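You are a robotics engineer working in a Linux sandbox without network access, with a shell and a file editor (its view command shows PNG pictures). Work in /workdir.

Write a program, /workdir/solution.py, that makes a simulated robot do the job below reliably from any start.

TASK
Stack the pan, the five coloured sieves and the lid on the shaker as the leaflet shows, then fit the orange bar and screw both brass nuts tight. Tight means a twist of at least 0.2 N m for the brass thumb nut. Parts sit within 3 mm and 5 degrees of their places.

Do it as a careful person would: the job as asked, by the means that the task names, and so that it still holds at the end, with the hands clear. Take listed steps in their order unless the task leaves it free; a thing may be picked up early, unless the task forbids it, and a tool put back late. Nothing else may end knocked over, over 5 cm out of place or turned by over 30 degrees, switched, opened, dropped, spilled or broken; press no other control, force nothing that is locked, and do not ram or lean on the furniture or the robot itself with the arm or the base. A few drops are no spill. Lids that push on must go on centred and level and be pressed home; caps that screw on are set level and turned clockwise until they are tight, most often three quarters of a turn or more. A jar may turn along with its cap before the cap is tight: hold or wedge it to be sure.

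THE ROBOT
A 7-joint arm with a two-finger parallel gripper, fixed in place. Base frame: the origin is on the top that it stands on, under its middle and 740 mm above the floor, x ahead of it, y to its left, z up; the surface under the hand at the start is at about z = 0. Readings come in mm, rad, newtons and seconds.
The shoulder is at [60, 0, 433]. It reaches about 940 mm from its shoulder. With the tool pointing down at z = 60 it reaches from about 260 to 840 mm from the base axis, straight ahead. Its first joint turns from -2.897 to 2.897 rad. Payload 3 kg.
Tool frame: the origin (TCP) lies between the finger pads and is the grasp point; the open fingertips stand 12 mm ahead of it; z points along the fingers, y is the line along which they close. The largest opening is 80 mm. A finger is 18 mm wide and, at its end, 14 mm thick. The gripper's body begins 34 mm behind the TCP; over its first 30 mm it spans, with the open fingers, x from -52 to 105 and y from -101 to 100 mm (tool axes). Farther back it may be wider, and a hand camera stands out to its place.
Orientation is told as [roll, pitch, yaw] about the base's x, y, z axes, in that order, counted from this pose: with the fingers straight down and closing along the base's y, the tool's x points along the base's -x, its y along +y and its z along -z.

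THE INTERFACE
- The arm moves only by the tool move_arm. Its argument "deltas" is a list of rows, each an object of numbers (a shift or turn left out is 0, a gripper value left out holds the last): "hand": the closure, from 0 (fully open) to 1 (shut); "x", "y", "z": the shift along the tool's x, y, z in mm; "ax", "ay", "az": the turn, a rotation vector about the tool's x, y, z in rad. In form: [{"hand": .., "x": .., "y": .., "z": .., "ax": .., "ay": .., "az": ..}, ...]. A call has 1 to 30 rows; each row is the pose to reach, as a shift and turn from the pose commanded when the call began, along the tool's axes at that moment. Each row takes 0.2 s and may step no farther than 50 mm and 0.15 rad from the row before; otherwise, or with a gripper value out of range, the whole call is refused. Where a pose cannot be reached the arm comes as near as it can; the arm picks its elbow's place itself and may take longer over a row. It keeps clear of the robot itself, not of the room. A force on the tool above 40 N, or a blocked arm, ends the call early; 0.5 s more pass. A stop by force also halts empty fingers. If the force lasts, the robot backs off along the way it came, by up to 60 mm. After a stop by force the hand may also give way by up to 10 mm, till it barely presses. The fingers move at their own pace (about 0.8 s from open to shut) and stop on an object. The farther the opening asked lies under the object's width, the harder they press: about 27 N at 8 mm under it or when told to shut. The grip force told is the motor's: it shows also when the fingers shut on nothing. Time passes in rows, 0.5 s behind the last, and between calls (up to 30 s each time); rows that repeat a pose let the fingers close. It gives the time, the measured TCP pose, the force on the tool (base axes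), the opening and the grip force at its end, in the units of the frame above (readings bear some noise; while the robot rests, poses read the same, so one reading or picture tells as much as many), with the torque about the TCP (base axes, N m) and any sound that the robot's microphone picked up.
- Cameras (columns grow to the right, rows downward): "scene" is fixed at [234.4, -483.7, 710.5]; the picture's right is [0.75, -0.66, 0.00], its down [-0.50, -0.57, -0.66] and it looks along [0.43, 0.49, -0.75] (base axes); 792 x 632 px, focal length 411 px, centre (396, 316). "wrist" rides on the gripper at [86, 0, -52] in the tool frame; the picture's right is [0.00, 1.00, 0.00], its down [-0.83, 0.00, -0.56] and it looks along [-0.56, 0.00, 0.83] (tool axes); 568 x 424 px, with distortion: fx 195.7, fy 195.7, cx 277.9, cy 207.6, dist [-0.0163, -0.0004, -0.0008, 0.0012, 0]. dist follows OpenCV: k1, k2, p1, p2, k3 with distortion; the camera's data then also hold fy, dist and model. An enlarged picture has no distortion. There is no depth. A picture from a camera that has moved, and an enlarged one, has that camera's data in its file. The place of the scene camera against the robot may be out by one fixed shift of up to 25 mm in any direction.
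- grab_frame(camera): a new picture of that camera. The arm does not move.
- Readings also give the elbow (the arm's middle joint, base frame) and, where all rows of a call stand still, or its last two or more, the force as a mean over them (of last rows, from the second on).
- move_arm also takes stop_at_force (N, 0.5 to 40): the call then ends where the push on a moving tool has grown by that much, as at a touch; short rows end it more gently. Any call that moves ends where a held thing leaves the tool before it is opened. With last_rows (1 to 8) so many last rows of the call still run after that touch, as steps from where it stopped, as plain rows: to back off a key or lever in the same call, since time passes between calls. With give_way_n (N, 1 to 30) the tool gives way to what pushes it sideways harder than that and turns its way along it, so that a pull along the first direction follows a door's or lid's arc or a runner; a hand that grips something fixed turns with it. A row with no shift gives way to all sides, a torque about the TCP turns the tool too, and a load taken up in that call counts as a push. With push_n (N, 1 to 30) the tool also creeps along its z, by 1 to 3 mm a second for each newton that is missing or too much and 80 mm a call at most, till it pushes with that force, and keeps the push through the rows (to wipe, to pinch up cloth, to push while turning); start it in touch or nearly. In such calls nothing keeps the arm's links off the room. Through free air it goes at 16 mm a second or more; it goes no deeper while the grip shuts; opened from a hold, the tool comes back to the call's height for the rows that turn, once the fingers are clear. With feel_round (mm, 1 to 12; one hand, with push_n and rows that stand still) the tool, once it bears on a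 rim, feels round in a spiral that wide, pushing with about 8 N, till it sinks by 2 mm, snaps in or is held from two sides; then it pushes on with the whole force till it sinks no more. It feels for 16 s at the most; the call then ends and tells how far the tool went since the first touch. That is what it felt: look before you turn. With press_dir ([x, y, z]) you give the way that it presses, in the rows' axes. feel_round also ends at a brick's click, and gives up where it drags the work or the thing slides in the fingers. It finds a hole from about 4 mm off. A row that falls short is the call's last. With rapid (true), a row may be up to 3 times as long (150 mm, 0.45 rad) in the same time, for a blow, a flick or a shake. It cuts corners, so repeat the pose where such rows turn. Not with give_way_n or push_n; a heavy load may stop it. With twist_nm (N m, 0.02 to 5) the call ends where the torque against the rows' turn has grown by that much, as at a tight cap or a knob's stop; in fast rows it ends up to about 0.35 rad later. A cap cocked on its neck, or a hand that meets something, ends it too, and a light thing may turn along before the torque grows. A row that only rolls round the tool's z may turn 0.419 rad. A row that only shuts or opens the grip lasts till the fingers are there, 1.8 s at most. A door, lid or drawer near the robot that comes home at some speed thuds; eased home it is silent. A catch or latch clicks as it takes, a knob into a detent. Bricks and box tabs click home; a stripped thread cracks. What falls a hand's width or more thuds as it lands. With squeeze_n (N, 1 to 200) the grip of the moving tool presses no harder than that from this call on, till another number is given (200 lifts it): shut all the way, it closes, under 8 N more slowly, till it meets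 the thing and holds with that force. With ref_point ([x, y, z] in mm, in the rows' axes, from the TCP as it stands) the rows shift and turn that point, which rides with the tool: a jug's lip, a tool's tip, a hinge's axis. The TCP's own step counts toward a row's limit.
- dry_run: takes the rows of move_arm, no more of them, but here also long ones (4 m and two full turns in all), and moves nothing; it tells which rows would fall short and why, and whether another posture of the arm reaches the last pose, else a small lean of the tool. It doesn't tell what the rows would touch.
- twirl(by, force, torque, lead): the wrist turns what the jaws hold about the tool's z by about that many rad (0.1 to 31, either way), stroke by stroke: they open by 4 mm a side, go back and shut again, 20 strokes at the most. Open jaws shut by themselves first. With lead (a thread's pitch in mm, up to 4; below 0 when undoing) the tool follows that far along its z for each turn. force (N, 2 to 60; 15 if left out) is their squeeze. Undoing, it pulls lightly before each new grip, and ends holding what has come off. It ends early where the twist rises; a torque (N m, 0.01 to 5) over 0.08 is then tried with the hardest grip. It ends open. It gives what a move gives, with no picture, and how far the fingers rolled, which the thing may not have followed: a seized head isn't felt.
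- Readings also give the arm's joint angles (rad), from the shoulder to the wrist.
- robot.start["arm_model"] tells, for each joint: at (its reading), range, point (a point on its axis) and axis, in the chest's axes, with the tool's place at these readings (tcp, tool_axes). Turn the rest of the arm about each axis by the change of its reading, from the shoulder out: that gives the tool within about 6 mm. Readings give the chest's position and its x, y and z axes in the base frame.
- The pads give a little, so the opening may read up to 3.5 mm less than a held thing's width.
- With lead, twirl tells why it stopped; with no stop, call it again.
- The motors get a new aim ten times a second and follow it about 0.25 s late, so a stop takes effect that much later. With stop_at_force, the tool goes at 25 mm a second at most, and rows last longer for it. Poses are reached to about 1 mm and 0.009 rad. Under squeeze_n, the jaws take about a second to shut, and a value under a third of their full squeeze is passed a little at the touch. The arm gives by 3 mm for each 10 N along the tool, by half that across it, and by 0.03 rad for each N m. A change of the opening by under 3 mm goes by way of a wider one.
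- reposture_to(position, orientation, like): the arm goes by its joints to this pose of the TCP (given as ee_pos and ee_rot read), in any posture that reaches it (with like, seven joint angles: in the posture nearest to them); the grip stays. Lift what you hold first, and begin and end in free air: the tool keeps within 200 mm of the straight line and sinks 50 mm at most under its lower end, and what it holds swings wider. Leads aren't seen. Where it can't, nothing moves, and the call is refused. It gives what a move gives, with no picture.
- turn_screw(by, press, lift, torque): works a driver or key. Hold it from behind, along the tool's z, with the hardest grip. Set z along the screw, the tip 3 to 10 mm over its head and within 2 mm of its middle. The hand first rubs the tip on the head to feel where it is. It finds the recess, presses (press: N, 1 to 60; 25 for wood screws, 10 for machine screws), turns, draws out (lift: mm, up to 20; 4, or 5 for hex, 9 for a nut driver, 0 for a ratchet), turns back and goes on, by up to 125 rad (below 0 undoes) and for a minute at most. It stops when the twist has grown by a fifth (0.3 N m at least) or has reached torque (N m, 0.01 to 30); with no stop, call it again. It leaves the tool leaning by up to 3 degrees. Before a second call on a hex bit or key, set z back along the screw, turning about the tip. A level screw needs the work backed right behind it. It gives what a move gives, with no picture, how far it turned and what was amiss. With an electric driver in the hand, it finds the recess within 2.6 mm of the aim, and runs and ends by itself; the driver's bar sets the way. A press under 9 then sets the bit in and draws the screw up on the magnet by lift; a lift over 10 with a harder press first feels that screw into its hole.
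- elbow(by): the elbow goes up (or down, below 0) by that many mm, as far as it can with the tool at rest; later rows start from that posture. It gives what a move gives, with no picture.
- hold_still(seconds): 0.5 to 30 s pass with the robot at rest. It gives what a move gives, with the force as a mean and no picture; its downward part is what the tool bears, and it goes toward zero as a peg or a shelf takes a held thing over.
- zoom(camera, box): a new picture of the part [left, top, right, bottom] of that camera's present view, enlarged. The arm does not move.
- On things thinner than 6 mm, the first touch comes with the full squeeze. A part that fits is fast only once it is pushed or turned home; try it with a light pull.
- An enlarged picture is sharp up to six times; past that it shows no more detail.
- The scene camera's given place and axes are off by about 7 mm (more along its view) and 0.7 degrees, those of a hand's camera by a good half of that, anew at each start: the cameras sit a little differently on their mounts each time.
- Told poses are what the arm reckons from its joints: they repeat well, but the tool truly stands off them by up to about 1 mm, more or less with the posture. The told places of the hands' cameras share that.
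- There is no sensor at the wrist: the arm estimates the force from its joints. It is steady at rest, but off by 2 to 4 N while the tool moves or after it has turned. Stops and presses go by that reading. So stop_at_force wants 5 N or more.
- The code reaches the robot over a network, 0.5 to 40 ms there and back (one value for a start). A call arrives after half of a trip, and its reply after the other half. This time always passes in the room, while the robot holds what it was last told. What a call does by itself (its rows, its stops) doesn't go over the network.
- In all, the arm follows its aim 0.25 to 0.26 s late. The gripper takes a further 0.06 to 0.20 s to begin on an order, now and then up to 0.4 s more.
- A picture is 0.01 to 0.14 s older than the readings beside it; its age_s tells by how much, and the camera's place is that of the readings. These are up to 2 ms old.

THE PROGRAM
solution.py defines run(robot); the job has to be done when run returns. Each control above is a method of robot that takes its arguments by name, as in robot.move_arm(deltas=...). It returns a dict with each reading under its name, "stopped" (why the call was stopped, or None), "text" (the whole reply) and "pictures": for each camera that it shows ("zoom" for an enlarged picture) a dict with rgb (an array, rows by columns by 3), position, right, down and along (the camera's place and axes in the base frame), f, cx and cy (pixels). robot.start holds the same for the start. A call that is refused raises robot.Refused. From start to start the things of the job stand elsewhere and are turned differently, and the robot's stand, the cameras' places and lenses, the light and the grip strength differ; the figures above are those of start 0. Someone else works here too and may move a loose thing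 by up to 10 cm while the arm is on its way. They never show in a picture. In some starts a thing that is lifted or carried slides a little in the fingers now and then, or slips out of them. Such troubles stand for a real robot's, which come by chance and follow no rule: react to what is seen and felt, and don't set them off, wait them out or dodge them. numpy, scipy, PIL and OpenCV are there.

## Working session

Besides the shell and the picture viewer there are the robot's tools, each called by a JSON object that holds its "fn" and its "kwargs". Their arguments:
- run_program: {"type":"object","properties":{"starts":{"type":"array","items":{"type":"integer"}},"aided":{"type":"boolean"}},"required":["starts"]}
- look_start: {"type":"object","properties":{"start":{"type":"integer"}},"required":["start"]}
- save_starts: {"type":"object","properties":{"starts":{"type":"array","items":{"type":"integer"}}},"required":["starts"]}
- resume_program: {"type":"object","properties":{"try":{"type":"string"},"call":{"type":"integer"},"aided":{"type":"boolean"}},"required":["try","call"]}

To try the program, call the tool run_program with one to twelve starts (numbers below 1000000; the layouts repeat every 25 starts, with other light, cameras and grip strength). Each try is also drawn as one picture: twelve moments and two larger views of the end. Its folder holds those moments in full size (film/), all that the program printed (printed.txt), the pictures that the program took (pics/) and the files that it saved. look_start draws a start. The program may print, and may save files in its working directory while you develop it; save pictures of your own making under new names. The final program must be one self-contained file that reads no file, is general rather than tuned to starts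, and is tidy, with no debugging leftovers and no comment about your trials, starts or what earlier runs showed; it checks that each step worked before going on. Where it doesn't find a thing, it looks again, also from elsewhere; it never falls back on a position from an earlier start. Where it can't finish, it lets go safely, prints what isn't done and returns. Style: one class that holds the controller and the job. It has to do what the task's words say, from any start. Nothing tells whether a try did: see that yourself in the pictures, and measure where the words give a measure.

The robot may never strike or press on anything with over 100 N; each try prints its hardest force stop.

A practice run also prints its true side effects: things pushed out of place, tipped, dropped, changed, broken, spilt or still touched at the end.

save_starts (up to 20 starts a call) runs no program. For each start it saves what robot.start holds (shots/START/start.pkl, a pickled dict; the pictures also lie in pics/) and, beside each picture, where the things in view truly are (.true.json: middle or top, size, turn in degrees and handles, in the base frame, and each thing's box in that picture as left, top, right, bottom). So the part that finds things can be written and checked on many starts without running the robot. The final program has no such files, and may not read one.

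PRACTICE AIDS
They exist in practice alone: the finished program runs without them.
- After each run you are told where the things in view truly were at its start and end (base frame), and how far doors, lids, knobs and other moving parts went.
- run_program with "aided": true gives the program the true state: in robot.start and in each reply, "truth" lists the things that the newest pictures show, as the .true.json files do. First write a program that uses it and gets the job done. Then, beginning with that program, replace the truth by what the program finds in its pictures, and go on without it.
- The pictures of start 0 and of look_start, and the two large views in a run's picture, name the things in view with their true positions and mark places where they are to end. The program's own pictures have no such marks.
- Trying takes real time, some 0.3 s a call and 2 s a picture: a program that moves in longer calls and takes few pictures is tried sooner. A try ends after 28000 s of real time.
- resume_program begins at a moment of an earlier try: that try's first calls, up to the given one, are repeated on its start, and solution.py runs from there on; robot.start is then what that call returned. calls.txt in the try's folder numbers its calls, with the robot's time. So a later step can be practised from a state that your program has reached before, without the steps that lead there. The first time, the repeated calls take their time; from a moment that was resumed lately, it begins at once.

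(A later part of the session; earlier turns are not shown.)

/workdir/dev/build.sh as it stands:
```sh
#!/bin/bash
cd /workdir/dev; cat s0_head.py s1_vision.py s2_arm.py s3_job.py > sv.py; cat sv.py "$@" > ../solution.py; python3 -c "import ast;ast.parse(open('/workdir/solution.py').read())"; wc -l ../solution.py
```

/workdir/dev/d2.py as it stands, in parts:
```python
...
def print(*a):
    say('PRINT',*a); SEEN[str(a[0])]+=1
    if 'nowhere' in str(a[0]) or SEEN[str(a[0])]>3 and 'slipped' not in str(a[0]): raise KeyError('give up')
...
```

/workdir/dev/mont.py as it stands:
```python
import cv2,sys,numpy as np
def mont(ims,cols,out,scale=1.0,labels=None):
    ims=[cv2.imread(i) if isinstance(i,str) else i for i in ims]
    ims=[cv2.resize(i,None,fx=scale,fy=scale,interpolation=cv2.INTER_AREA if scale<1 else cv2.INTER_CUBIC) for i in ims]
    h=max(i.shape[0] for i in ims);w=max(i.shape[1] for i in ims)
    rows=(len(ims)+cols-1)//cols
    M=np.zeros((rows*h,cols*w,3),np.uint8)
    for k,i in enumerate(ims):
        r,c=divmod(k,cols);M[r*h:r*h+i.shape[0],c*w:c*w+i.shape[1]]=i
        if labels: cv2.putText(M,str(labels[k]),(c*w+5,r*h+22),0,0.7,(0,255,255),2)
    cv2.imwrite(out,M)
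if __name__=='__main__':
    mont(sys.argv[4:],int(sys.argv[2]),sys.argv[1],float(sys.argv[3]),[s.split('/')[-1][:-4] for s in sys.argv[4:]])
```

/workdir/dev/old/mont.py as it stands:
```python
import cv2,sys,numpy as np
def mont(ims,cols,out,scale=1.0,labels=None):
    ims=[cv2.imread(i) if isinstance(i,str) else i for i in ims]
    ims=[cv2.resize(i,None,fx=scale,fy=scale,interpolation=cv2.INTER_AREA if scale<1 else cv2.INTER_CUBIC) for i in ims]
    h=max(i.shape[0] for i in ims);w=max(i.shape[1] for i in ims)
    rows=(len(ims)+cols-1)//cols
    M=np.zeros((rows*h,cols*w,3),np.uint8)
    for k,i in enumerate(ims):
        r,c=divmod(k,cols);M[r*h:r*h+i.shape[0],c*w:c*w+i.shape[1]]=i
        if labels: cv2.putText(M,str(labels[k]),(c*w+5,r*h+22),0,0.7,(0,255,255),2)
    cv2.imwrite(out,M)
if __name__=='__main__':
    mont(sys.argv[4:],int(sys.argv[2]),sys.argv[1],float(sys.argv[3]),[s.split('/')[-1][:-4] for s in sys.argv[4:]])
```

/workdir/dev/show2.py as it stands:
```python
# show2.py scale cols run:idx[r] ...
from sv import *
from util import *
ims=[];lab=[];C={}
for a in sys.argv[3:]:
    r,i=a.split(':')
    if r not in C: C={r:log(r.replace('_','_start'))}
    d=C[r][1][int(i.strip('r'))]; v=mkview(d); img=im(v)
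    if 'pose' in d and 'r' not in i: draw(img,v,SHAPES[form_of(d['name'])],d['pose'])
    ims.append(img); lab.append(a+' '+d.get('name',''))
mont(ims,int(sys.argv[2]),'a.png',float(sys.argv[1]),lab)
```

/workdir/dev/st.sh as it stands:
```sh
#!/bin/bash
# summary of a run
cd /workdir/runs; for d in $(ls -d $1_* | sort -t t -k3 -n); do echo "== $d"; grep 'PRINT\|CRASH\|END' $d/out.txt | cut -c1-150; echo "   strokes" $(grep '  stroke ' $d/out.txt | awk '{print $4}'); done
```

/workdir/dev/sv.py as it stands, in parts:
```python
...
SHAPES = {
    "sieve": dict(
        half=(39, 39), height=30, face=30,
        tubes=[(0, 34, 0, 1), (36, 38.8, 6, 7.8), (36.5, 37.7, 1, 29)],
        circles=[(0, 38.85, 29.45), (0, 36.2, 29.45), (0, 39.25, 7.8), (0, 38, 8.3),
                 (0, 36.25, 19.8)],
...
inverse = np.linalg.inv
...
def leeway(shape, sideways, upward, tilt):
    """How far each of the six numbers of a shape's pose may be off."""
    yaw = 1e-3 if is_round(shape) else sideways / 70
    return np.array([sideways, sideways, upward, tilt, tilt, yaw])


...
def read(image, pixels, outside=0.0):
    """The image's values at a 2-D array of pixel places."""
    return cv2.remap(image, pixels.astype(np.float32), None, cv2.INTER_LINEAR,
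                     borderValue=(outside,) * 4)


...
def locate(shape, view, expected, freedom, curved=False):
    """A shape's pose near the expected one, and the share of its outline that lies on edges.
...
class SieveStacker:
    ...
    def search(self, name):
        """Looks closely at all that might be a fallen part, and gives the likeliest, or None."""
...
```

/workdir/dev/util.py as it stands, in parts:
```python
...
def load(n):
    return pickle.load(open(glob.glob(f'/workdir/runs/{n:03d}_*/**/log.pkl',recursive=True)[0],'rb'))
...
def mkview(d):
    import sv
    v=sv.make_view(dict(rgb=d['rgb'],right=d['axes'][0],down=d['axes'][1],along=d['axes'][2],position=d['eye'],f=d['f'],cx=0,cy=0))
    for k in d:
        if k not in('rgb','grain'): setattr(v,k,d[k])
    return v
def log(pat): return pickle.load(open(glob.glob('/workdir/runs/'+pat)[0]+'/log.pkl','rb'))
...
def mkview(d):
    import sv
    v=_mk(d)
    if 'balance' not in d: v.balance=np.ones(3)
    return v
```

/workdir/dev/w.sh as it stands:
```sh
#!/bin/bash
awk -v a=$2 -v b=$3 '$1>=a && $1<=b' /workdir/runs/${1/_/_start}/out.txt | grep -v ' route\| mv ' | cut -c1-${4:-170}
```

View /workdir/runs/055_start460/film.png

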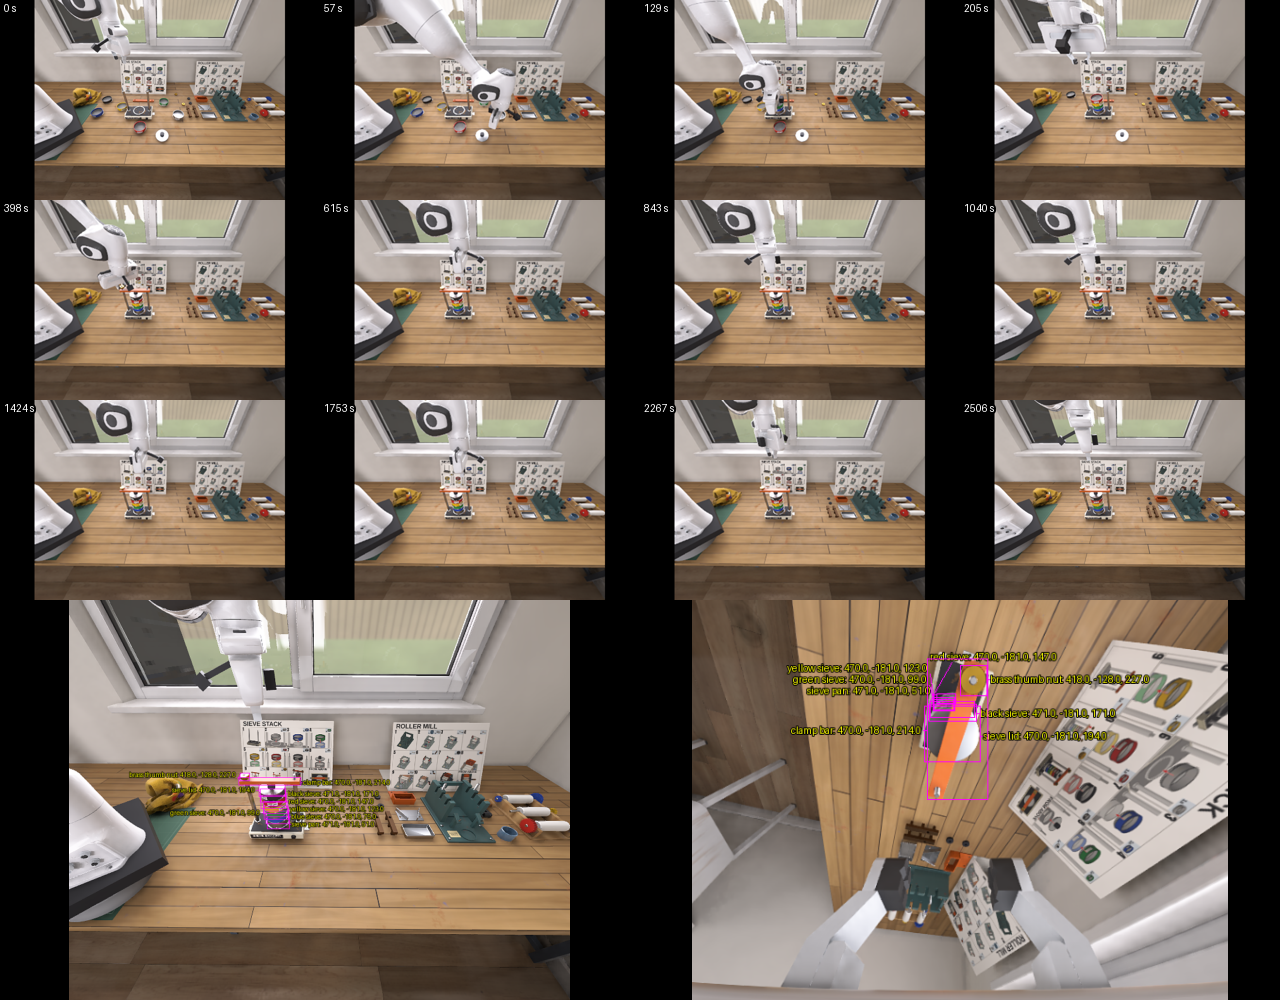

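```bash
cd /workdir/dev && cat > t51.py <<'EOF'
import glob,re
for f in sorted(glob.glob('../runs/0*/out.txt')):
    n=int(f.split('/')[2][:3])
    if n not in (34,35,36,37,38,39,43,46,53,54): continue
    L=open(f).read().split('\n')
    for i,l in enumerate(L):
        if 'nut slipped' in l:
            pre=[x for x in L[:i] if 'exam' in x and 'approach nut' in x][-1]; j=L.index(pre)
            pl=[x for x in L[j:i] if 'plan ' in x]; rt=[x for x in L[j:i] if 'route' in x]; nt=[x for x in L[j:i] if 'NOTE' in x]
            post=[x for x in L[i:] if 'exam' in x and ' nut ' in x and 'True' in x][:1]
            P=lambda s:re.search(r'\(([^|]*)\|z ([^|]*)',s)
            print(f.split('/')[2],'from',P(pre).group(1),'to',P(pl[-1]).group(1) if pl and P(pl[-1]) else None,'via',len(rt),'dt %.1f'%(float(l[:6])-float(pl[-1][:6])) if pl else 'lift','stop',P(nt[-1]).group(1) if nt else None,'-> lands',post and (P(post[0]).group(1),P(post[0]).group(2).split(',')[2]))
EOF
python3 t51.py; cd ../runs/055_start460; awk '$1>=352 && $1<=372' calls.txt | tr '\n' ';'
```

```text
034_start10 from 299.5,236.1,0.0 to '5.8', '(-74.8,-124.2,274.6 via 1 dt 9.3 stop -74.7,-87.0,274.8 -> lands ('343.9,98.9,0.0', '1.0')
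034_start10 from -74.9,-87.0,0.0 to '2.5', '(74.3,-124.4,272.0 via 1 dt 6.0 stop 74.5,-7.1,271.3 -> lands ('85.9,-153.2,13.5', '0.0')
034_start4 from 177.4,166.9,0.0 to '3.8', '(-74.6,-124.7,271.7 via 1 dt 8.2 stop -75.0,-84.6,271.3 -> lands ('-74.3,-84.8,0.0', '1.0')
034_start4 from 75.3,114.8,0.0 to '3.3', '(74.1,-125.4,271.4 via 1 dt 9.1 stop 74.4,-14.4,270.8 -> lands ('90.8,-112.3,14.0', '-1.0')
034_start4 from 103.1,-140.3,13.5 to '13.9', '(100.0,-140.0,66.6 via 1 dt 6.2 stop 100.2,-139.4,42.4 -> lands ('155.3,-160.0,13.5', '0.0')
037_start15 from 207.0,103.2,0.0 to '5.0', '(-73.3,-124.5,272.1 via 1 dt 8.7 stop -73.3,-86.8,271.8 -> lands ('-72.8,-86.4,0.0', '1.0')
037_start15 from 227.9,176.1,0.0 to '3.1', '(74.5,-124.8,272.2 via 1 dt 8.2 stop 74.8,-93.4,272.2 -> lands ('75.0,-92.8,0.0', '1.0')
037_start3 from 238.7,-52.2,0.0 to '4.0', '(-74.0,-125.1,271.4 via 1 dt 6.4 stop -73.6,-99.0,271.6 -> lands ('-73.9,-98.6,0.0', '1.0')
037_start3 from 113.6,160.3,0.0 to '2.8', '(73.3,-125.3,271.6 via 1 dt 8.2 stop 73.4,-64.0,271.4 -> lands ('195.9,-259.8,13.5', '0.0')
037_start7 from 130.8,-52.8,0.0 to '4.5', '(-73.4,-124.7,274.6 via 1 dt 2.3 stop None -> lands ('209.9,-17.9,0.0', '1.0')
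037_start7 from 189.4,-242.9,14.0 to '16.2', '(100.0,-220.0,66.6 via 1 dt 7.4 stop 100.0,-220.8,130.0 -> lands ('100.0,-201.7,14.0', '-1.0')
037_start7 from 99.9,-200.2,0.0 to '2.4', '(74.3,-124.9,272.1 via 0 dt 4.9 stop 73.9,-32.0,272.9 -> lands ('74.4,-31.5,35.4', '1.0')
038_start302 from 69.6,69.4,0.0 to '5.7', '(73.7,-125.0,274.2 via 1 dt 7.2 stop 167.9,-117.9,250.9 -> lands ('207.6,-34.0,0.0', '1.0')
046_start339 from 185.5,2.0,0.0 to None via 0 lift stop None -> lands ('186.2,2.6,0.0', '1.0')
046_start341 from 342.4,156.5,0.0 to '6.5', '(-74.1,-125.4,274.9 via 1 dt 7.4 stop -73.5,-125.1,275.0 -> lands ('-69.2,-124.9,0.0', '1.0')
053_start368 from 297.8,-135.7,0.0 to '4.1', '(-73.9,-124.7,272.3 via 1 dt 1.5 stop 297.9,-135.9,64.9 -> lands ('149.5,-91.0,0.0', '1.0')
053_start372 from 195.3,185.4,0.0 to None via 0 lift stop None -> lands ('196.3,184.2,0.0', '1.0')
054_start362 from 301.5,-116.5,0.0 to '3.1', '(74.8,-124.9,271.6 via 0 dt 2.7 stop 186.1,-110.6,222.4 -> lands ('263.2,-153.9,14.0', '-1.0')
054_start362 from 181.2,-178.8,13.5 to '14.1', '(100.0,-180.0,66.6 via 1 dt 2.8 stop None -> lands ('64.4,-86.6,13.5', '0.0')
054_start394 from 232.8,-45.4,0.0 to '2.6', '(74.1,-125.0,273.1 via 1 dt 1.2 stop 233.3,-45.0,66.4 -> lands ('233.3,-45.2,0.0', '1.0')
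054_start394 from 233.3,-45.2,0.0 to '2.6', '(74.3,-124.2,273.3 via 1 dt 4.1 stop 74.0,-124.3,273.4 -> lands ('156.7,-107.5,0.0', '1.0')
054_start419 from 232.8,-45.5,0.0 to '2.6', '(73.8,-125.1,273.3 via 1 dt 4.8 stop 74.0,-125.6,273.1 -> lands ('73.4,-125.6,0.0', '1.0')
054_start419 from 73.4,-125.6,0.0 to None via 0 lift stop None -> lands ('71.5,-126.7,0.0', '1.0')
352 478.8 s move_arm;353 480.1 s move_arm;354 481.4 s move_arm;355 483.0 s move_arm;356 484.3 s move_arm;357 486.0 s move_arm;358 487.4 s move_arm;359 488.7 s move_arm;360 490.1 s move_arm;361 491.4 s move_arm;362 492.7 s move_arm;363 494.1 s move_arm;364 494.8 s move_arm;365 495.5 s move_arm;366 496.2 s move_arm;367 496.9 s move_arm;368 497.7 s move_arm;369 498.4 s move_arm;370 499.1 s move_arm;371 499.8 s move_arm;372 500.6 s move_arm;
```

```bash
cd /workdir/runs/055_start460; awk '$1>=378 && $1<=402' calls.txt | tr '\n' ';'; echo; ls pics | sed -n '150,180p' | grep png | tr '\n' ' '; cd ../055_start452; echo; awk '$1>=400 && $3!="" {printf "%s %s %s;", $1,$2,substr($4,1,4)}' calls.txt | cut -c1-3000
```

```text
378 506.5 s move_arm;379 507.8 s move_arm;380 509.1 s move_arm;381 510.4 s move_arm;382 511.8 s move_arm;383 513.1 s move_arm;384 514.4 s move_arm;385 515.7 s move_arm;386 517.3 s move_arm;387 518.6 s move_arm;388 519.9 s move_arm;389 521.2 s move_arm;390 522.5 s move_arm;391 523.3 s move_arm;392 524.0 s move_arm;393 524.7 s move_arm;394 525.4 s move_arm;395 526.3 s move_arm;396 527.0 s move_arm;397 527.7 s move_arm;398 528.4 s move_arm;399 529.1 s move_arm;400 529.9 s move_arm;401 530.6 s move_arm;402 531.3 s move_arm;
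1042_zoom.png 1043_zoom.png 1044_zoom.png 1045_zoom.png 1046_zoom.png 1047_zoom.png 1049_zoom.png 1050_zoom.png 1051_zoom.png 1052_zoom.png 1053_zoom.png 1054_zoom.png 1055_zoom.png 1056_zoom.png 1057_zoom.png 1058_zoom.png 
400 526.8 repo;401 528.5 move;402 529.3 move;403 530.0 move;404 530.7 move;405 533.4 move;406 534.1 move;407 535.9 move;408 539.0 move;409 540.3 move;410 543.4 move;411 545.1 move;412 548.2 move;413 549.8 move;414 552.9 move;415 554.6 move;416 557.7 move;417 559.0 move;418 562.1 move;419 563.9 move;420 567.0 move;421 568.3 move;422 571.4 move;423 573.3 move;424 576.4 move;425 577.8 move;426 581.0 move;427 582.7 move;428 585.8 move;429 587.1 move;430 590.2 move;431 591.9 move;432 595.1 move;433 596.4 move;434 599.5 move;435 601.0 move;436 602.3 move;437 603.6 move;438 605.0 move;439 606.3 move;440 607.6 move;441 609.1 move;442 610.4 move;443 611.8 move;444 613.1 move;445 614.4 move;446 615.8 move;447 617.3 move;448 618.0 move;449 618.7 move;450 619.5 move;451 620.2 move;452 620.9 move;453 621.6 move;454 622.3 move;455 623.0 move;456 623.8 move;457 624.5 move;458 625.2 move;459 625.9 move;460 627.2 move;461 628.1 move;462 628.1 zoom;463 631.4 move;464 635.2 repo;465 640.7 repo;466 641.6 repo;467 641.7 zoom;468 644.0 move;469 644.8 move;470 646.4 move;471 647.5 move;472 650.8 repo;473 654.2 repo;474 655.6 repo;475 658.9 repo;476 660.2 move;477 661.1 move;478 663.8 repo;479 663.8 zoom;480 663.9 zoom;481 663.9 zoom;482 663.9 zoom;483 664.0 zoom;484 664.0 zoom;485 668.5 move;486 671.7 repo;487 671.7 zoom;488 675.2 move;489 676.6 repo;490 680.2 repo;491 680.2 zoom;492 682.6 move;493 683.4 move;494 684.7 move;495 685.8 move;496 689.2 repo;497 690.9 move;498 692.8 move;499 694.7 repo;500 699.0 repo;501 701.2 move;502 703.1 move;503 704.4 move;504 705.5 move;505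 707.2 move;506 709.1 repo;507 710.6 repo;508 710.6 zoom;509 713.7 move;510 715.9 repo;511 716.9 repo;512 717.0 zoom;513 719.4 move;514 720.1 move;515 721.6 move;516 722.5 move;517 725.8 repo;518 727.1 repo;519 728.4 move;520 729.4 move;521 732.4 repo;522 732.5 zoom;523 732.5 zoom;524 732.5 zoom;525 732.6 zoom;526 732.6 zoom;527 732.7 zoom;528 736.9 move;529 739.9 repo;530 739.9 zoom;531 742.8 move;532 744.3 repo;533 747.0 repo;534 747.0 zoom;535 749.3 move;536 750.1 move;537 751.6 move;538 752.8 move;539 755.0 repo;540 760.3 repo;541 762.5 move;542 764.0 move;543 765.3 move;544 766.5 move;545 768.0 move;546 769.9 repo;547 770.8 repo;548 770.8 zoom;549 773.5 move;550 778.5 repo;551 779.6 repo;552 779.6 zoom;553 782.0 move;554 782.7 move;555 784.0 move;556 785.1 move;557 788.1 repo;558 790.2 repo;559 791.4 repo;560 793.6 move;561 795.3 move;562 796.6 move;563 797.7 move;564 799.3 move;565 801.9 repo;566 802.9 repo;567 802.9 zoom;568 805.4 move;569 806.2 move;570 807.5 move;571 808.6 move;572 811.1 repo;573 811.2 zoom;574 813.1 move;575 813.1 zoom;576 814.2 move;577 815.1 move;578 815.9 move;579 816.6 move;580 818.7 move;581 818.7 zoom;582 820.2 move;583 821.1 move;584 821.1 zoom;585 822.4 move;586 823.6 repo;587 825.1 move;588 826.0 move;589 826.8 move;590 827.5 move;591 829.6 move;592 831.3 move;593 834.4 move;594 835.8 move;595 838.9 move;596 840.6 move;597 843.7 move;598 845.2 move;599 848.3 move;
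```

```bash
cd /workdir/runs/055_start460; awk '$1>=403 && $1<=424 {printf "%s %s %s;", $1,$2,substr($4,1,4)}' calls.txt; echo; cd /workdir/dev; cat > m1.py <<'EOF'
import sys,cv2,numpy as np
ims=[]
for a in sys.argv[1:]:
    r,n=a.split(':'); r=r.replace('_','_start'); im=cv2.resize(cv2.imread(f'../runs/{r}/pics/{int(n):03d}_zoom.png'),(300,224)); cv2.putText(im,a,(4,16),0,.5,(0,255,255),1); ims.append(im)
while len(ims)%4: ims.append(ims[0]*0)
cv2.imwrite('a.png',np.vstack([np.hstack(ims[i:i+4]) for i in range(0,len(ims),4)]))
EOF
python3 m1.py 055_452:467 055_452:491 055_452:512 055_452:534 055_452:548 055_452:552 055_452:567 055_460:408; ls ../runs/055_start460/pics | grep "^4[01].*png" | tr '\n' ' '
```

```text
403 532.6 move;404 533.5 move;405 533.6 zoom;406 536.1 repo;407 536.1 zoom;408 536.2 zoom;409 536.2 zoom;410 536.2 zoom;411 536.3 zoom;412 536.3 zoom;413 541.4 repo;414 541.4 zoom;415 541.4 zoom;416 541.5 zoom;417 541.5 zoom;418 541.6 zoom;419 541.6 zoom;420 545.5 repo;421 545.5 zoom;422 545.6 zoom;423 545.6 zoom;424 545.7 zoom;[ WARN:0@0.012] global loadsave.cpp:275 findDecoder imread_('../runs/055_start452/pics/467_zoom.png'): can't open/read file: check file path/integrity
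Traceback (most recent call last):
  File "/workdir/dev/m1.py", line 4, in <module>
    r,n=a.split(':'); r=r.replace('_','_start'); im=cv2.resize(cv2.imread(f'../runs/{r}/pics/{int(n):03d}_zoom.png'),(300,224)); cv2.putText(im,a,(4,16),0,.5,(0,255,255),1); ims.append(im)
                                                    ~~~~~~~~~~^^^^^^^^^^^^^^^^^^^^^^^^^^^^^^^^^^^^^^^^^^^^^^^^^^^^^^^^^^^^^^^^^
cv2.error: OpenCV(4.12.0) /io/opencv/modules/imgproc/src/resize.cpp:4208: error: (-215:Assertion failed) !ssize.empty() in function 'resize'
```

```bash
cd /workdir/runs/055_start460; awk '$1>=425 && $1<=452 && $4!="zoom" {printf "%s %s %s;", $1,$2,substr($4,1,4)}' calls.txt; echo; cd /workdir/dev; cat > m1.py <<'EOF'
import sys,cv2,numpy as np,glob
ims=[]
for a in sys.argv[1:]:
    r,n=a.split(':'); r='../runs/'+r.replace('_','_start'); Z=[l.split()[0] for l in open(r+'/calls.txt') if 'zoom' in l]
    F=sorted(glob.glob(r+'/pics/*_zoom.png'),key=lambda f:int(f.split('/')[-1].split('_')[0]))
    im=cv2.resize(cv2.imread(F[Z.index(n)]),(300,224)); cv2.putText(im,a,(4,16),0,.5,(0,255,255),1); ims.append(im)
while len(ims)%4: ims.append(ims[0]*0)
cv2.imwrite('a.png',np.vstack([np.hstack(ims[i:i+4]) for i in range(0,len(ims),4)]))
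EOF
python3 m1.py 055_452:467 055_452:491 055_452:512 055_452:534 055_452:548 055_452:552 055_452:567
```

```text
427 553.6 repo;434 559.0 repo;
```

View /workdir/dev/a.png

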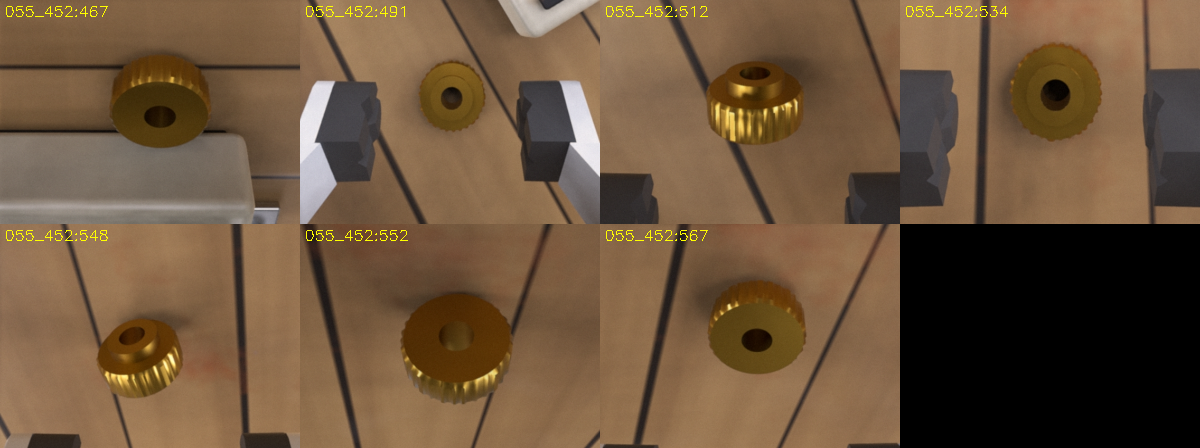

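```bash
cd /workdir/runs/055_start460; awk '$1>=268 && $1<=296 {printf "%s %s %s;", $1,$2,substr($4,1,4)}' calls.txt; echo; cd /workdir/dev; ./build.sh d2.py
```

```text
268 351.4 zoom;269 351.5 zoom;270 351.5 zoom;271 351.6 zoom;272 351.6 zoom;273 356.5 repo;274 356.5 zoom;275 356.6 zoom;276 356.6 zoom;277 356.7 zoom;278 356.7 zoom;279 356.7 zoom;280 360.6 repo;281 360.6 zoom;282 360.7 zoom;283 360.7 zoom;284 360.8 zoom;285 360.8 zoom;286 360.9 zoom;287 368.3 repo;288 368.3 zoom;289 368.3 zoom;290 368.4 zoom;291 368.4 zoom;292 368.5 zoom;293 368.5 zoom;294 372.7 move;295 376.3 repo;296 376.3 zoom;
1699 ../solution.py
```

{"fn": "run_program", "kwargs": {"starts": [452,460]}}

```text
start 452: the program ran to its end; ended at 1098 s after 833 calls; force stops 0; side effects: none; picture: runs/056_start452/film.png
truly, at the start (base frame, mm): sieve pan middle [740.0, -318.0, 15.0], turned -134.0 degrees; blue sieve middle [225.0, 31.0, 15.0], turned -63.0 degrees; green sieve middle [609.0, -359.0, 15.0], turned -97.0 degrees; yellow sieve middle [442.0, 24.0, 15.0], turned -169.0 degrees; red sieve middle [307.0, -156.0, 15.0], turned -22.0 degrees; black sieve middle [401.0, 179.0, 15.0], turned 12.0 degrees; sieve lid middle [660.0, -220.0, 14.0], turned 114.0 degrees; clamp bar middle [552.0, -99.0, 6.0], turned -45.0 degrees; brass thumb nut middle [474.0, -351.0, 7.0], turned 106.0 degrees; brass thumb nut middle [569.0, -180.0, 7.0], turned 69.0 degrees; sieve leaflet middle [710.0, 48.0, 133.0], turned -47.0 degrees
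truly, at the end (base frame, mm): sieve pan middle [470.0, -180.0, 51.0], turned -134.0 degrees; blue sieve middle [470.0, -180.0, 75.0], turned -168.0 degrees; green sieve middle [470.0, -180.0, 99.0], turned -174.0 degrees; yellow sieve middle [470.0, -180.0, 123.0], turned 139.0 degrees; red sieve middle [470.0, -181.0, 147.0], turned -38.0 degrees; black sieve middle [470.0, -180.0, 171.0], turned -14.0 degrees; sieve lid middle [470.0, -180.0, 194.0], turned 69.0 degrees; clamp bar middle [471.0, -181.0, 214.0], turned -45.0 degrees; brass thumb nut middle [418.0, -128.0, 227.0], turned 69.0 degrees; brass thumb nut middle [523.0, -233.0, 227.0], turned 63.0 degrees; sieve leaflet middle [710.0, 48.0, 133.0], turned -47.0 degrees; bearing bar middle [737.0, -433.0, 15.0], turned -45.0 degrees

start 460: the program ran to its end; ended at 550 s after 397 calls; force stops 0; side effects: none; picture: runs/056_start460/film.png
truly, at the start (base frame, mm): sieve pan middle [654.0, -397.0, 15.0], turned -65.0 degrees; blue sieve middle [248.0, 35.0, 15.0], turned -59.0 degrees; green sieve middle [682.0, -227.0, 15.0], turned -49.0 degrees; yellow sieve middle [409.0, -34.0, 15.0], turned -11.0 degrees; red sieve middle [399.0, -287.0, 15.0], turned -37.0 degrees; black sieve middle [358.0, 131.0, 15.0], turned 72.0 degrees; sieve lid middle [463.0, -421.0, 14.0], turned 142.0 degrees; clamp bar middle [579.0, -83.0, 6.0], turned -46.0 degrees; brass thumb nut middle [850.0, -224.0, 7.0], turned -85.0 degrees; brass thumb nut middle [783.0, -353.0, 7.0], turned 87.0 degrees; sieve leaflet middle [713.0, 64.0, 133.0], turned -46.0 degrees
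truly, at the end (base frame, mm): sieve pan middle [470.0, -180.0, 51.0], turned 53.0 degrees; blue sieve middle [470.0, -181.0, 75.0], turned -133.0 degrees; green sieve middle [470.0, -181.0, 99.0], turned -106.0 degrees; yellow sieve middle [470.0, -181.0, 123.0], turned 3.0 degrees; red sieve middle [470.0, -181.0, 147.0], turned -38.0 degrees; black sieve middle [471.0, -181.0, 171.0], turned -3.0 degrees; sieve lid middle [472.0, -181.0, 194.0], turned 172.0 degrees; clamp bar middle [470.0, -181.0, 214.0], turned -45.0 degrees; brass thumb nut middle [418.0, -128.0, 227.0], turned 25.0 degrees; brass thumb nut middle [523.0, -233.0, 227.0], turned -101.0 degrees; sieve leaflet middle [713.0, 64.0, 133.0], turned -46.0 degrees; bearing bar middle [737.0, -433.0, 15.0], turned -45.0 degrees
```

```bash
cd /workdir/dev; cp final_055.py ../solution.py; ./st.sh 056 | cut -c1-120; cd ../runs/055_start460; awk '$1>=248 && $1<=267 {printf "%s %s %s;", $1,$2,substr($4,1,4)}' calls.txt; echo; cd /workdir/dev; ./w.sh 056_460 325 365 220 | grep -v "meas\|mv low"; ./w.sh 056_452 560 1000 170 | grep -v "meas\|mv low\|None\|stroke" | head -40
```

```text
== 056_start452
 189.2 PRINT Setback: the yellow slipped out of the fingers
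 246.1 PRINT Setback: the red slipped out of the fingers
 412.0 PRINT Setback: the bar slipped out of the fingers
 673.1 PRINT Setback: the nut didn't go down into its place
 728.2 PRINT Setback: the nut didn't go down into its place
 744.0 PRINT Setback: the nut can't be made out in the fingers
 792.3 PRINT Setback: the nut didn't go down into its place
 794.7 PRINT Setback: the nut slipped out of the fingers
1098.0 PRINT The stack is built and clamped.
1098.0 END grip 30.5 real 1273 shaker [ 470.21 -180.02] -45.0
   strokes 0.48+ 0.30+ 0.20+ 0.28+ 0.33+
== 056_start460
 550.1 PRINT The stack is built and clamped.
 550.1 END grip 33.6 real 490 shaker [ 470.   -180.55] -45.0
   strokes 0.34+ 0.49+
248 322.8 move;249 322.8 zoom;250 324.3 move;251 325.2 move;252 325.2 zoom;253 327.4 move;254 328.8 repo;255 331.8 repo;256 331.8 zoom;257 334.2 move;258 335.0 move;259 336.4 move;260 337.6 move;261 340.7 repo;262 342.8 repo;263 344.0 repo;264 345.3 move;265 346.3 move;266 351.4 repo;267 351.4 zoom;
 597.4 FIT nut
 597.4  plan plan_grasp 1.4s ('47.6', '(69.8,69.8,66.6|z 0.000,-0.296,-1.0|x 90)', '(69.8,69.8,16.6|z 0.000,-0.296,-1.0|x 90)', '[ 0.55  1.02 -0.77  2.01  0.73  0.65  1.6
 610.4   exam 135 approach nut q0.92 True (70.2,69.8,0.0|z 0.000,0.000,1.0|x 0) d [0.4 0.  0. ]
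 616.2  plan plan_delivery 0.5s ('5.7', '(73.9,-125.5,274.0|z 0.282,0.072,-1.0|x -165)', '(73.9,-0.5,244.0|z 0.282,0.072,-1.0|x -165)', '[-0.49  0.04 -0.19  2.6   0.24  0
 633.0   NOTE move (75.3,0.0,252.8|z 0.283,0.077,-1.0|x -165) [0.8, 0.5, 0.0] 26.0  stopped in row 7: the force on the tool changed by as much as was asked; the commanded
 642.0   NOTE move (78.2,2.1,252.5|z 0.373,0.093,-0.9|x -164) [-0.5, -0.4, -0.5] 26.0  stopped in row 6: the force on the tool changed by as much as was asked; the comman
 651.2   NOTE move (77.6,1.3,251.9|z 0.435,0.105,-0.9|x -164) [-1.6, 0.0, -1.1] 25.7  stopped in row 6: the force on the tool changed by as much as was asked; the command
 660.5   NOTE move (76.7,0.4,251.8|z 0.477,0.115,-0.9|x -165) [-0.3, 0.0, 0.0] 25.7  stopped in row 6: the force on the tool changed by as much as was asked; the commande
 669.7   NOTE move (80.8,-3.1,251.6|z 0.556,0.137,-0.8|x -165) [-0.4, 0.3, -0.6] 25.5  stopped in row 6: the force on the tool changed by as much as was asked; the comman
 673.1 PRINT Setback: the nut didn't go down into its place
 673.1 FIT nut
 673.1  plan plan_delivery 0.2s ('5.7', '(69.5,-125.5,273.2|z -0.573,-0.138,-0.8|x 16)', '(69.5,-0.5,243.2|z -0.573,-0.138,-0.8|x 16)', '[-0.69  0.4   0.01  1.91 -0.08  1
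 688.8   NOTE move (69.5,-1.7,252.4|z -0.583,-0.137,-0.8|x 16) [0.2, -0.7, 0.7] 25.5  stopped in row 6: the force on the tool changed by as much as was asked; the command
 697.8   NOTE move (71.0,-0.2,251.9|z -0.574,-0.134,-0.8|x 16) [-0.3, -0.3, 1.7] 25.5  stopped in row 5: the force on the tool changed by as much as was asked; the comman
 707.0   NOTE move (68.3,-1.0,252.5|z -0.582,-0.132,-0.8|x 16) [0.4, -0.5, 0.0] 25.5  stopped in row 6: the force on the tool changed by as much as was asked; the command
 715.9   NOTE move (70.8,-1.3,252.2|z -0.564,-0.135,-0.8|x 15) [0.8, -1.0, 0.5] 25.5  stopped in row 6: the force on the tool changed by as much as was asked; the command
 724.8   NOTE move (70.1,-2.8,252.3|z -0.593,-0.130,-0.8|x 16) [-0.3, 0.5, 0.2] 25.5  stopped in row 6: the force on the tool changed by as much as was asked; the command
 728.2 PRINT Setback: the nut didn't go down into its place
 728.2 FIT nut
 728.2  plan plan_delivery 0.2s ('1.8', '(70.5,-125.5,273.4|z -0.574,-0.141,-0.8|x 15)', '(70.5,-0.5,243.4|z -0.574,-0.141,-0.8|x 15)', '[-0.68  0.41  0.01  1.91 -0.08  1
 737.0   NOTE move (71.0,-0.8,252.3|z -0.568,-0.136,-0.8|x 15) [-1.4, -1.4, 1.3] 25.5  stopped in row 6: the force on the tool changed by as much as was asked; the comman
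 744.0 PRINT Setback: the nut can't be made out in the fingers
 744.0 FIT nut
 744.0  plan plan_delivery 0.1s ('1.8', '(70.2,-125.7,273.4|z -0.574,-0.141,-0.8|x 15)', '(70.2,-0.7,243.4|z -0.574,-0.141,-0.8|x 15)', '[-0.68  0.4   0.01  1.91 -0.08  1
 752.7   NOTE move (68.9,-2.2,252.3|z -0.580,-0.135,-0.8|x 16) [-0.2, 0.0, 1.1] 25.5  stopped in row 6: the force on the tool changed by as much as was asked; the command
 761.8   NOTE move (69.9,-0.8,252.3|z -0.592,-0.140,-0.8|x 16) [-0.5, -0.1, 2.2] 25.5  stopped in row 6: the force on the tool changed by as much as was asked; the comman
 770.7   NOTE move (68.9,0.2,252.2|z -0.572,-0.142,-0.8|x 15) [-0.8, -0.4, 1.1] 25.5  stopped in row 5: the force on the tool changed by as much as was asked; the command
 779.9   NOTE move (68.6,-2.0,252.0|z -0.583,-0.139,-0.8|x 16) [0.7, 0.5, 0.4] 25.5  stopped in row 6: the force on the tool changed by as much as was asked; the commande
 788.9   NOTE move (69.8,-2.6,252.3|z -0.595,-0.137,-0.8|x 16) [-1.1, -0.8, 0.5] 25.5  stopped in row 6: the force on the tool changed by as much as was asked; the comman
 792.3 PRINT Setback: the nut didn't go down into its place
 792.3 FIT nut
 792.3  plan plan_delivery 0.2s ('1.8', '(68.8,-127.1,274.1|z -0.607,-0.135,-0.8|x 16)', '(68.8,-2.1,244.1|z -0.607,-0.135,-0.8|x 16)', '[-0.71  0.43  0.03  1.88 -0.08  1
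 794.7   NOTE travel (68.5,-127.5,273.6|z -0.605,-0.134,-0.8|x 16) [0.8, 1.8, -2.5] 0.0  
 794.7 PRINT Setback: the nut slipped out of the fingers
 797.7 FIT nut
 801.5  survey 9.5s nut(-95.1,-144.3,0.0) leaflet [  6. 303. 132.] clutter 962
 801.5  plan plan_delivery 0.9s ('2.3', '(74.0,-125.0,292.0|z 0.000,0.000,-1.0|x -75)', '(74.0,-0.0,262.0|z 0.000,0.000,-1.0|x -75)', '[-0.6   0.05 -0.11  2.41  0.01  0.6
 815.7  plan plan_grasp 0.2s ('4.1', '(-95.1,-144.3,64.5|z -0.000,0.000,-1.0|x -75)', '(-95.1,-144.3,14.5|z -0.000,0.000,-1.0|x -75)', '[-0.73  0.53  0.    2.81 -0.   -0.
 820.0   exam 182 approach nut q0.80 True (-95.5,-144.4,14.0|z 0.000,0.000,-1.0|x -180) d [-0.4 -0.1 14. ]
 820.0  plan plan_grasp 0.3s ('266.0', '(-95.5,-144.4,67.3|z -0.621,0.359,-0.7|x 150)', '(-95.5,-144.4,17.3|z -0.621,0.359,-0.7|x 150)', '[-1.33  0.68  0.39  2.37  0.04  
```

```bash
cd /workdir/dev; ./w.sh 056_452 610 690 200 | grep "meas" | cut -c1-150 | sed 's/measure_held\/lower_onto\/deliver//' ; python3 show2.py 0.55 4 056_452:136 056_452:137 056_452:138 056_452:139 056_452:141 056_452:143 056_452:145 056_452:148
```

```text
 625.7   meas 136 measure_held/deliver nut q0.79 (72.4,-125.0,257.7|z 0.003,0.009,1.0|x 105) d [-0.6  1.3  0.5]
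 627.4   meas 137  nut q0.79 (72.7,-1.7,258.4|z 0.002,0.007,1.0|x 105) d [0.  0.4 0.1]
 633.0   meas 138  nut q0.72 (70.9,-1.6,237.9|z 0.086,0.024,1.0|x 105) d [-0.4  3.3  1. ]
 636.4   meas 139  nut q0.82 (70.7,-0.9,268.5|z 0.097,0.016,1.0|x 105) d [ 0.6 -0.1 -0.1]
 642.0   meas 140  nut q0.81 (73.7,1.2,237.5|z 0.062,0.017,1.0|x 105) d [0.4 1.5 0.4]
 645.4   meas 141  nut q0.84 (73.1,1.4,267.4|z 0.064,0.016,1.0|x 105) d [-0.4  0.2  0. ]
 651.2   meas 142  nut q0.68 (74.5,0.6,237.7|z 0.041,0.004,1.0|x 105) d [ 0.2 -0.6  1. ]
 654.6   meas 143  nut q0.71 (73.8,0.8,268.3|z 0.045,0.010,1.0|x 105) d [-0.   0.7  0.1]
 660.5   meas 144  nut q0.62 (71.0,3.5,237.7|z 0.007,-0.012,1.0|x 105) d [4.3 1.6 0.2]
 663.9   meas 145  nut q0.64 (69.3,1.6,266.1|z 0.094,0.030,1.0|x 105) d [-1.2  1.9 -1.1]
 669.7   meas 146  nut q0.69 (75.9,-3.6,236.0|z 0.022,0.000,1.0|x 105) d [-2.4 -0.3  0.1]
 681.8   meas 147 measure_held/deliver nut q0.62 (73.5,-124.2,257.7|z -0.005,0.004,1.0|x -75) d [-0.9 -0.4 -0.2]
 683.7   meas 148  nut q0.69 (73.8,1.0,257.1|z -0.013,0.003,1.0|x -75) d [-0.1  0.7 -0.1]
 688.8   meas 149  nut q0.66 (73.4,-0.1,236.4|z 0.004,0.000,1.0|x -75) d [ 0.1 -0.5  0.1]
```

View /workdir/dev/a.png

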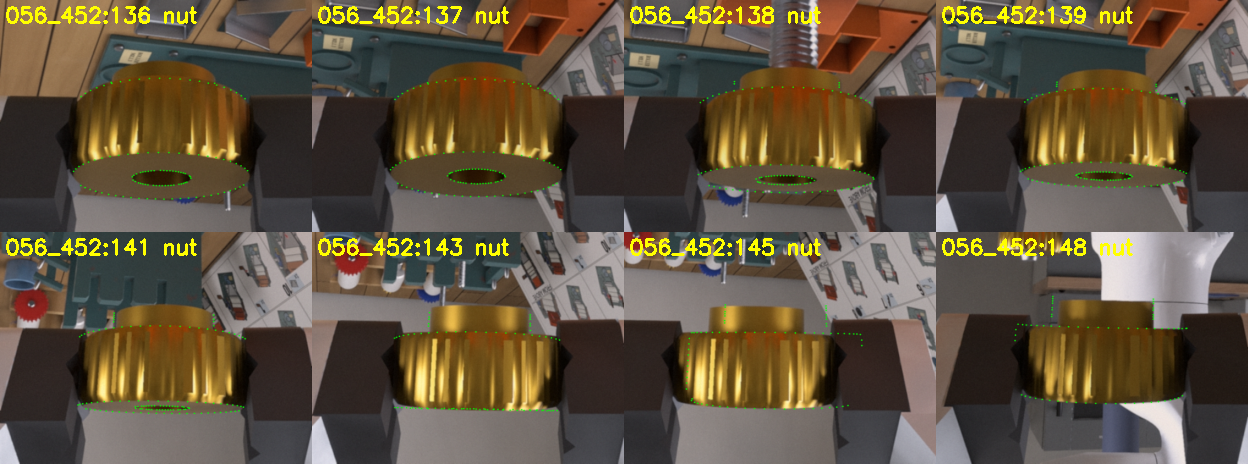

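```bash
cd /workdir/dev; cat > t52.py <<'EOF'
from sv import *
from util import *
import os
R=[]
for f in sorted(glob.glob('../runs/0*/log.pkl')):
    n=int(f.split('/')[2][:3])
    if n not in (38,39,43,46,47,53,54,56): continue
    S,L=pickle.load(open(f,'rb')); i=0
    while i<len(L):
        d=L[i]; i+=1
        if d.get('name')=='nut' and d['tag'][:2]==['measure_held','deliver']:
            j=i
            while j<len(L) and 'lower_onto' in L[j]['tag']: j+=1
            if j==i: continue
            e=inverse(d['tool'])@d['expected']; m=inverse(L[i]['tool'])@L[i]['pose']; lean=lambda p:np.arctan2(p[0,2],-p[2,2])
            R.append((f.split('/')[2],i,lean(e),lean(m)-lean(e),(m-e)[:3,3],(j-i)//2,e,{k:v for k,v in L[i].items()}))
pickle.dump(R,open('nuts.pkl','wb'))
print(len(R))
for lo,hi in ((-1,-.2),(-.2,-.07),(-.07,.07),(.07,.2),(.2,1)):
    X=[r for r in R if lo<r[2]<=hi]
    if X: D=np.array([r[4] for r in X]); print(lo,hi,len(X),'mean',D.mean(0),'sd',D.std(0),'misses',sum(r[5]>1 for r in X))
for r in R:
    if r[5]>1 or abs(r[4][[0,2]]).max()>1.3 or abs(r[2])>.2: print(r[0],r[1],'%.2f %.2f'%r[2:4],r[4],r[5])
EOF
python3 t52.py
```

```text
173
-1 -0.2 16 mean [ 1.2  -0.22 -0.11] sd [1.11 0.34 1.77] misses 7
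-0.2 -0.07 15 mean [ 0.42 -0.07 -0.07] sd [0.36 0.27 0.26] misses 0
-0.07 0.07 114 mean [ 0.27 -0.03  0.16] sd [0.28 0.45 0.75] misses 0
0.07 0.2 10 mean [ 0.02 -0.03 -0.02] sd [0.22 0.29 0.29] misses 0
0.2 1 18 mean [ 0.1  -0.12  0.3 ] sd [0.3  0.38 0.78] misses 0
038_start306 99 0.45 -0.00 [ 0.23  0.25 -0.12] 1
038_start307 65 0.45 -0.00 [0.41 0.66 0.25] 1
038_start308 79 0.45 0.00 [-0.1   0.18  0.39] 1
038_start310 65 -0.30 -0.00 [ 1.07 -0.36 -0.37] 1
038_start310 71 0.59 0.01 [ 0.07 -0.22  0.2 ] 1
038_start312 93 0.00 -0.00 [ 0.36 -0.3   1.44] 1
039_start314 67 -0.30 0.00 [ 0.68 -0.09 -0.32] 1
039_start316 78 0.45 -0.00 [ 0.16 -0.33 -0.01] 1
039_start317 67 0.30 0.00 [0.47 0.28 0.2 ] 1
043_start325 65 -0.30 -0.00 [ 1.78 -0.09 -0.98] 2
043_start327 149 -0.30 -0.00 [ 0.88  0.12 -0.15] 1
043_start331 59 0.46 -0.01 [-0.13 -0.39  2.2 ] 1
043_start332 60 0.45 -0.00 [ 0.89 -0.67 -0.09] 1
043_start333 67 0.45 0.00 [ 0.31 -0.45  0.24] 1
043_start335 59 0.60 0.00 [ 0.1   0.02 -0.04] 1
043_start335 72 -0.30 -0.00 [ 1.5   0.06 -0.68] 2
043_start335 78 -0.31 -0.01 [ 4.9  -0.01  6.59] 1
046_start339 75 -0.30 -0.00 [ 0.37  0.05 -0.49] 1
046_start342 68 0.30 -0.00 [-0.06 -0.34  0.11] 1
047_start350 89 -0.30 -0.01 [ 0.87  0.01 -0.5 ] 1
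047_start351 93 0.00 -0.01 [0.76 0.6  4.02] 1
047_start352 140 -0.30 -0.00 [ 0.64 -0.4  -0.54] 1
047_start356 89 0.45 -0.03 [-0.48  0.25  2.48] 1
047_start358 92 0.45 -0.00 [ 0.06 -0.18  0.62] 1
047_start360 96 -0.30 -0.00 [ 1.31 -0.57 -0.87] 1
047_start360 102 -0.42 -0.00 [ 2.13  0.24 -1.46] 5
053_start362 216 0.00 -0.01 [ 0.33 -0.5   1.8 ] 1
053_start364 70 0.30 -0.00 [-0.   -0.16  0.09] 1
053_start366 73 0.46 0.00 [-0.08  0.34 -0.4 ] 1
053_start367 69 0.30 -0.00 [ 0.05 -0.17  0.19] 1
053_start372 67 0.00 -0.02 [0.12 0.44 3.41] 1
054_start352 123 -0.30 0.00 [ 0.54  0.06 -0.67] 1
054_start377 100 0.00 -0.00 [ 0.52 -0.47  1.9 ] 1
054_start412 94 0.01 -0.00 [-0.15  0.24  2.6 ] 1
056_start452 137 -0.30 -0.00 [ 1.39 -0.53 -1.04] 5
056_start452 148 -0.63 -0.01 [ 0.44 -1.05  0.13] 5
056_start452 159 -0.64 0.00 [-0.26 -0.3   0.13] 2
056_start452 165 -0.63 -0.01 [ 1.03 -0.66 -0.49] 5
056_start452 189 -0.00 0.01 [0.24 0.69 3.87] 1
056_start460 67 0.60 0.01 [-0.34 -0.9  -0.65] 1
056_start460 73 0.31 0.00 [ 0.23 -0.28 -0.31] 1
```

```bash
cd /workdir/dev; cat > t53.py <<'EOF'
from sv import *
from util import *
R=[r for r in pickle.load(open('nuts.pkl','rb')) if r[4][2]<1 and r[2]>-.5]
z=[r for r in R if abs(r[2])<.07][::5]; R=[r for r in R if abs(r[2])>=.07]+z
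V=[mkview(r[7]) for r in R]; N=SHAPES['nut']; C=N['circles']
var={'now':N,'boss':dict(N,circles=C+[(0,7.95,0)]),'chamfer':dict(N,circles=C+[(0,13.1,13.3)]),'both':dict(N,circles=C+[(0,7.95,0),(0,13.1,13.3)]),
 'low4':dict(N,circles=[C[0],(0,13.1,4.4),(0,7.95,0)]),'both4':dict(N,circles=[C[0],(0,13.3,4.6),(0,7.95,0),(0,13.3,13.3)])}
for k in sys.argv[1:]:
    sh=var[k] if k in var else dict(N,circles=eval(k)); D=[];Q=[]
    for r,v in zip(R,V):
        p=v.tool@r[6]
        for _ in range(2): p,q=locate(sh,v,p,leeway(sh,5,5,.08))
        D.append((inverse(v.tool)@p-r[6])[:3,3]); Q.append(q)
    D=np.array(D); Q=np.array(Q); l=np.array([r[2] for r in R]); print(k)
    for lo,hi in ((-1,-.2),(-.2,-.07),(-.07,.07),(.07,1)):
        m=(l>lo)&(l<=hi); print('  ',lo,'mean',D[m].mean(0),'sd',D[m].std(0),'maxx %.1f'%abs(D[m][:,0]).max(),'q %.2f %.2f'%(Q[m].mean(),Q[m].min()))
EOF
(python3 t53.py now boss chamfer > o0.txt 2>&1 & python3 t53.py both low4 both4 > o1.txt 2>&1; wait); cat o0.txt o1.txt
```

```text
now
   -1 mean [ 1.06 -0.12 -0.65] sd [0.67 0.26 0.42] maxx 2.7 q 0.87 0.82
   -0.2 mean [ 0.43 -0.08 -0.08] sd [0.35 0.26 0.26] maxx 1.3 q 0.92 0.88
   -0.07 mean [ 0.25 -0.15  0.06] sd [0.32 0.47 0.28] maxx 0.9 q 0.93 0.88
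   0.07 mean [ 0.11 -0.09  0.01] sd [0.27 0.35 0.29] maxx 0.9 q 0.90 0.81
boss
   -1 mean [ 0.75 -0.12 -0.47] sd [0.3  0.26 0.17] maxx 1.2 q 0.87 0.84
   -0.2 mean [ 0.57 -0.07 -0.16] sd [0.31 0.27 0.22] maxx 1.4 q 0.92 0.89
   -0.07 mean [ 0.47 -0.15 -0.06] sd [0.33 0.46 0.28] maxx 1.0 q 0.92 0.88
   0.07 mean [ 0.11 -0.09  0.02] sd [0.27 0.35 0.29] maxx 0.9 q 0.91 0.81
chamfer
   -1 mean [ 1.16 -0.13 -0.71] sd [0.76 0.24 0.5 ] maxx 3.3 q 0.74 0.69
   -0.2 mean [ 0.43 -0.08 -0.08] sd [0.35 0.27 0.25] maxx 1.4 q 0.78 0.72
   -0.07 mean [ 0.17 -0.15  0.06] sd [0.33 0.47 0.29] maxx 1.0 q 0.78 0.70
   0.07 mean [ 0.13 -0.09  0.03] sd [0.28 0.35 0.31] maxx 0.8 q 0.79 0.70
both
   -1 mean [ 0.75 -0.12 -0.47] sd [0.31 0.26 0.17] maxx 1.2 q 0.76 0.72
   -0.2 mean [ 0.58 -0.07 -0.17] sd [0.31 0.27 0.22] maxx 1.5 q 0.80 0.77
   -0.07 mean [ 0.44 -0.15 -0.08] sd [0.34 0.47 0.29] maxx 1.0 q 0.77 0.71
   0.07 mean [ 0.13 -0.09  0.03] sd [0.28 0.35 0.31] maxx 0.8 q 0.79 0.70
low4
   -1 mean [ 0.69 -0.12 -0.43] sd [0.29 0.26 0.18] maxx 1.1 q 0.92 0.87
   -0.2 mean [ 0.43 -0.07 -0.08] sd [0.31 0.27 0.23] maxx 1.4 q 0.92 0.89
   -0.07 mean [ 0.03 -0.15  0.18] sd [0.39 0.47 0.33] maxx 0.8 q 0.91 0.86
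   0.07 mean [-0.4  -0.08  0.25] sd [0.45 0.36 0.35] maxx 1.3 q 0.90 0.80
both4
   -1 mean [ 0.72 -0.12 -0.46] sd [0.29 0.26 0.18] maxx 1.1 q 0.79 0.76
   -0.2 mean [ 0.5  -0.07 -0.12] sd [0.3  0.27 0.23] maxx 1.4 q 0.80 0.77
   -0.07 mean [-0.08 -0.15  0.22] sd [0.47 0.47 0.36] maxx 1.1 q 0.80 0.75
   0.07 mean [-0.66 -0.08  0.41] sd [0.45 0.34 0.35] maxx 1.5 q 0.78 0.67
```

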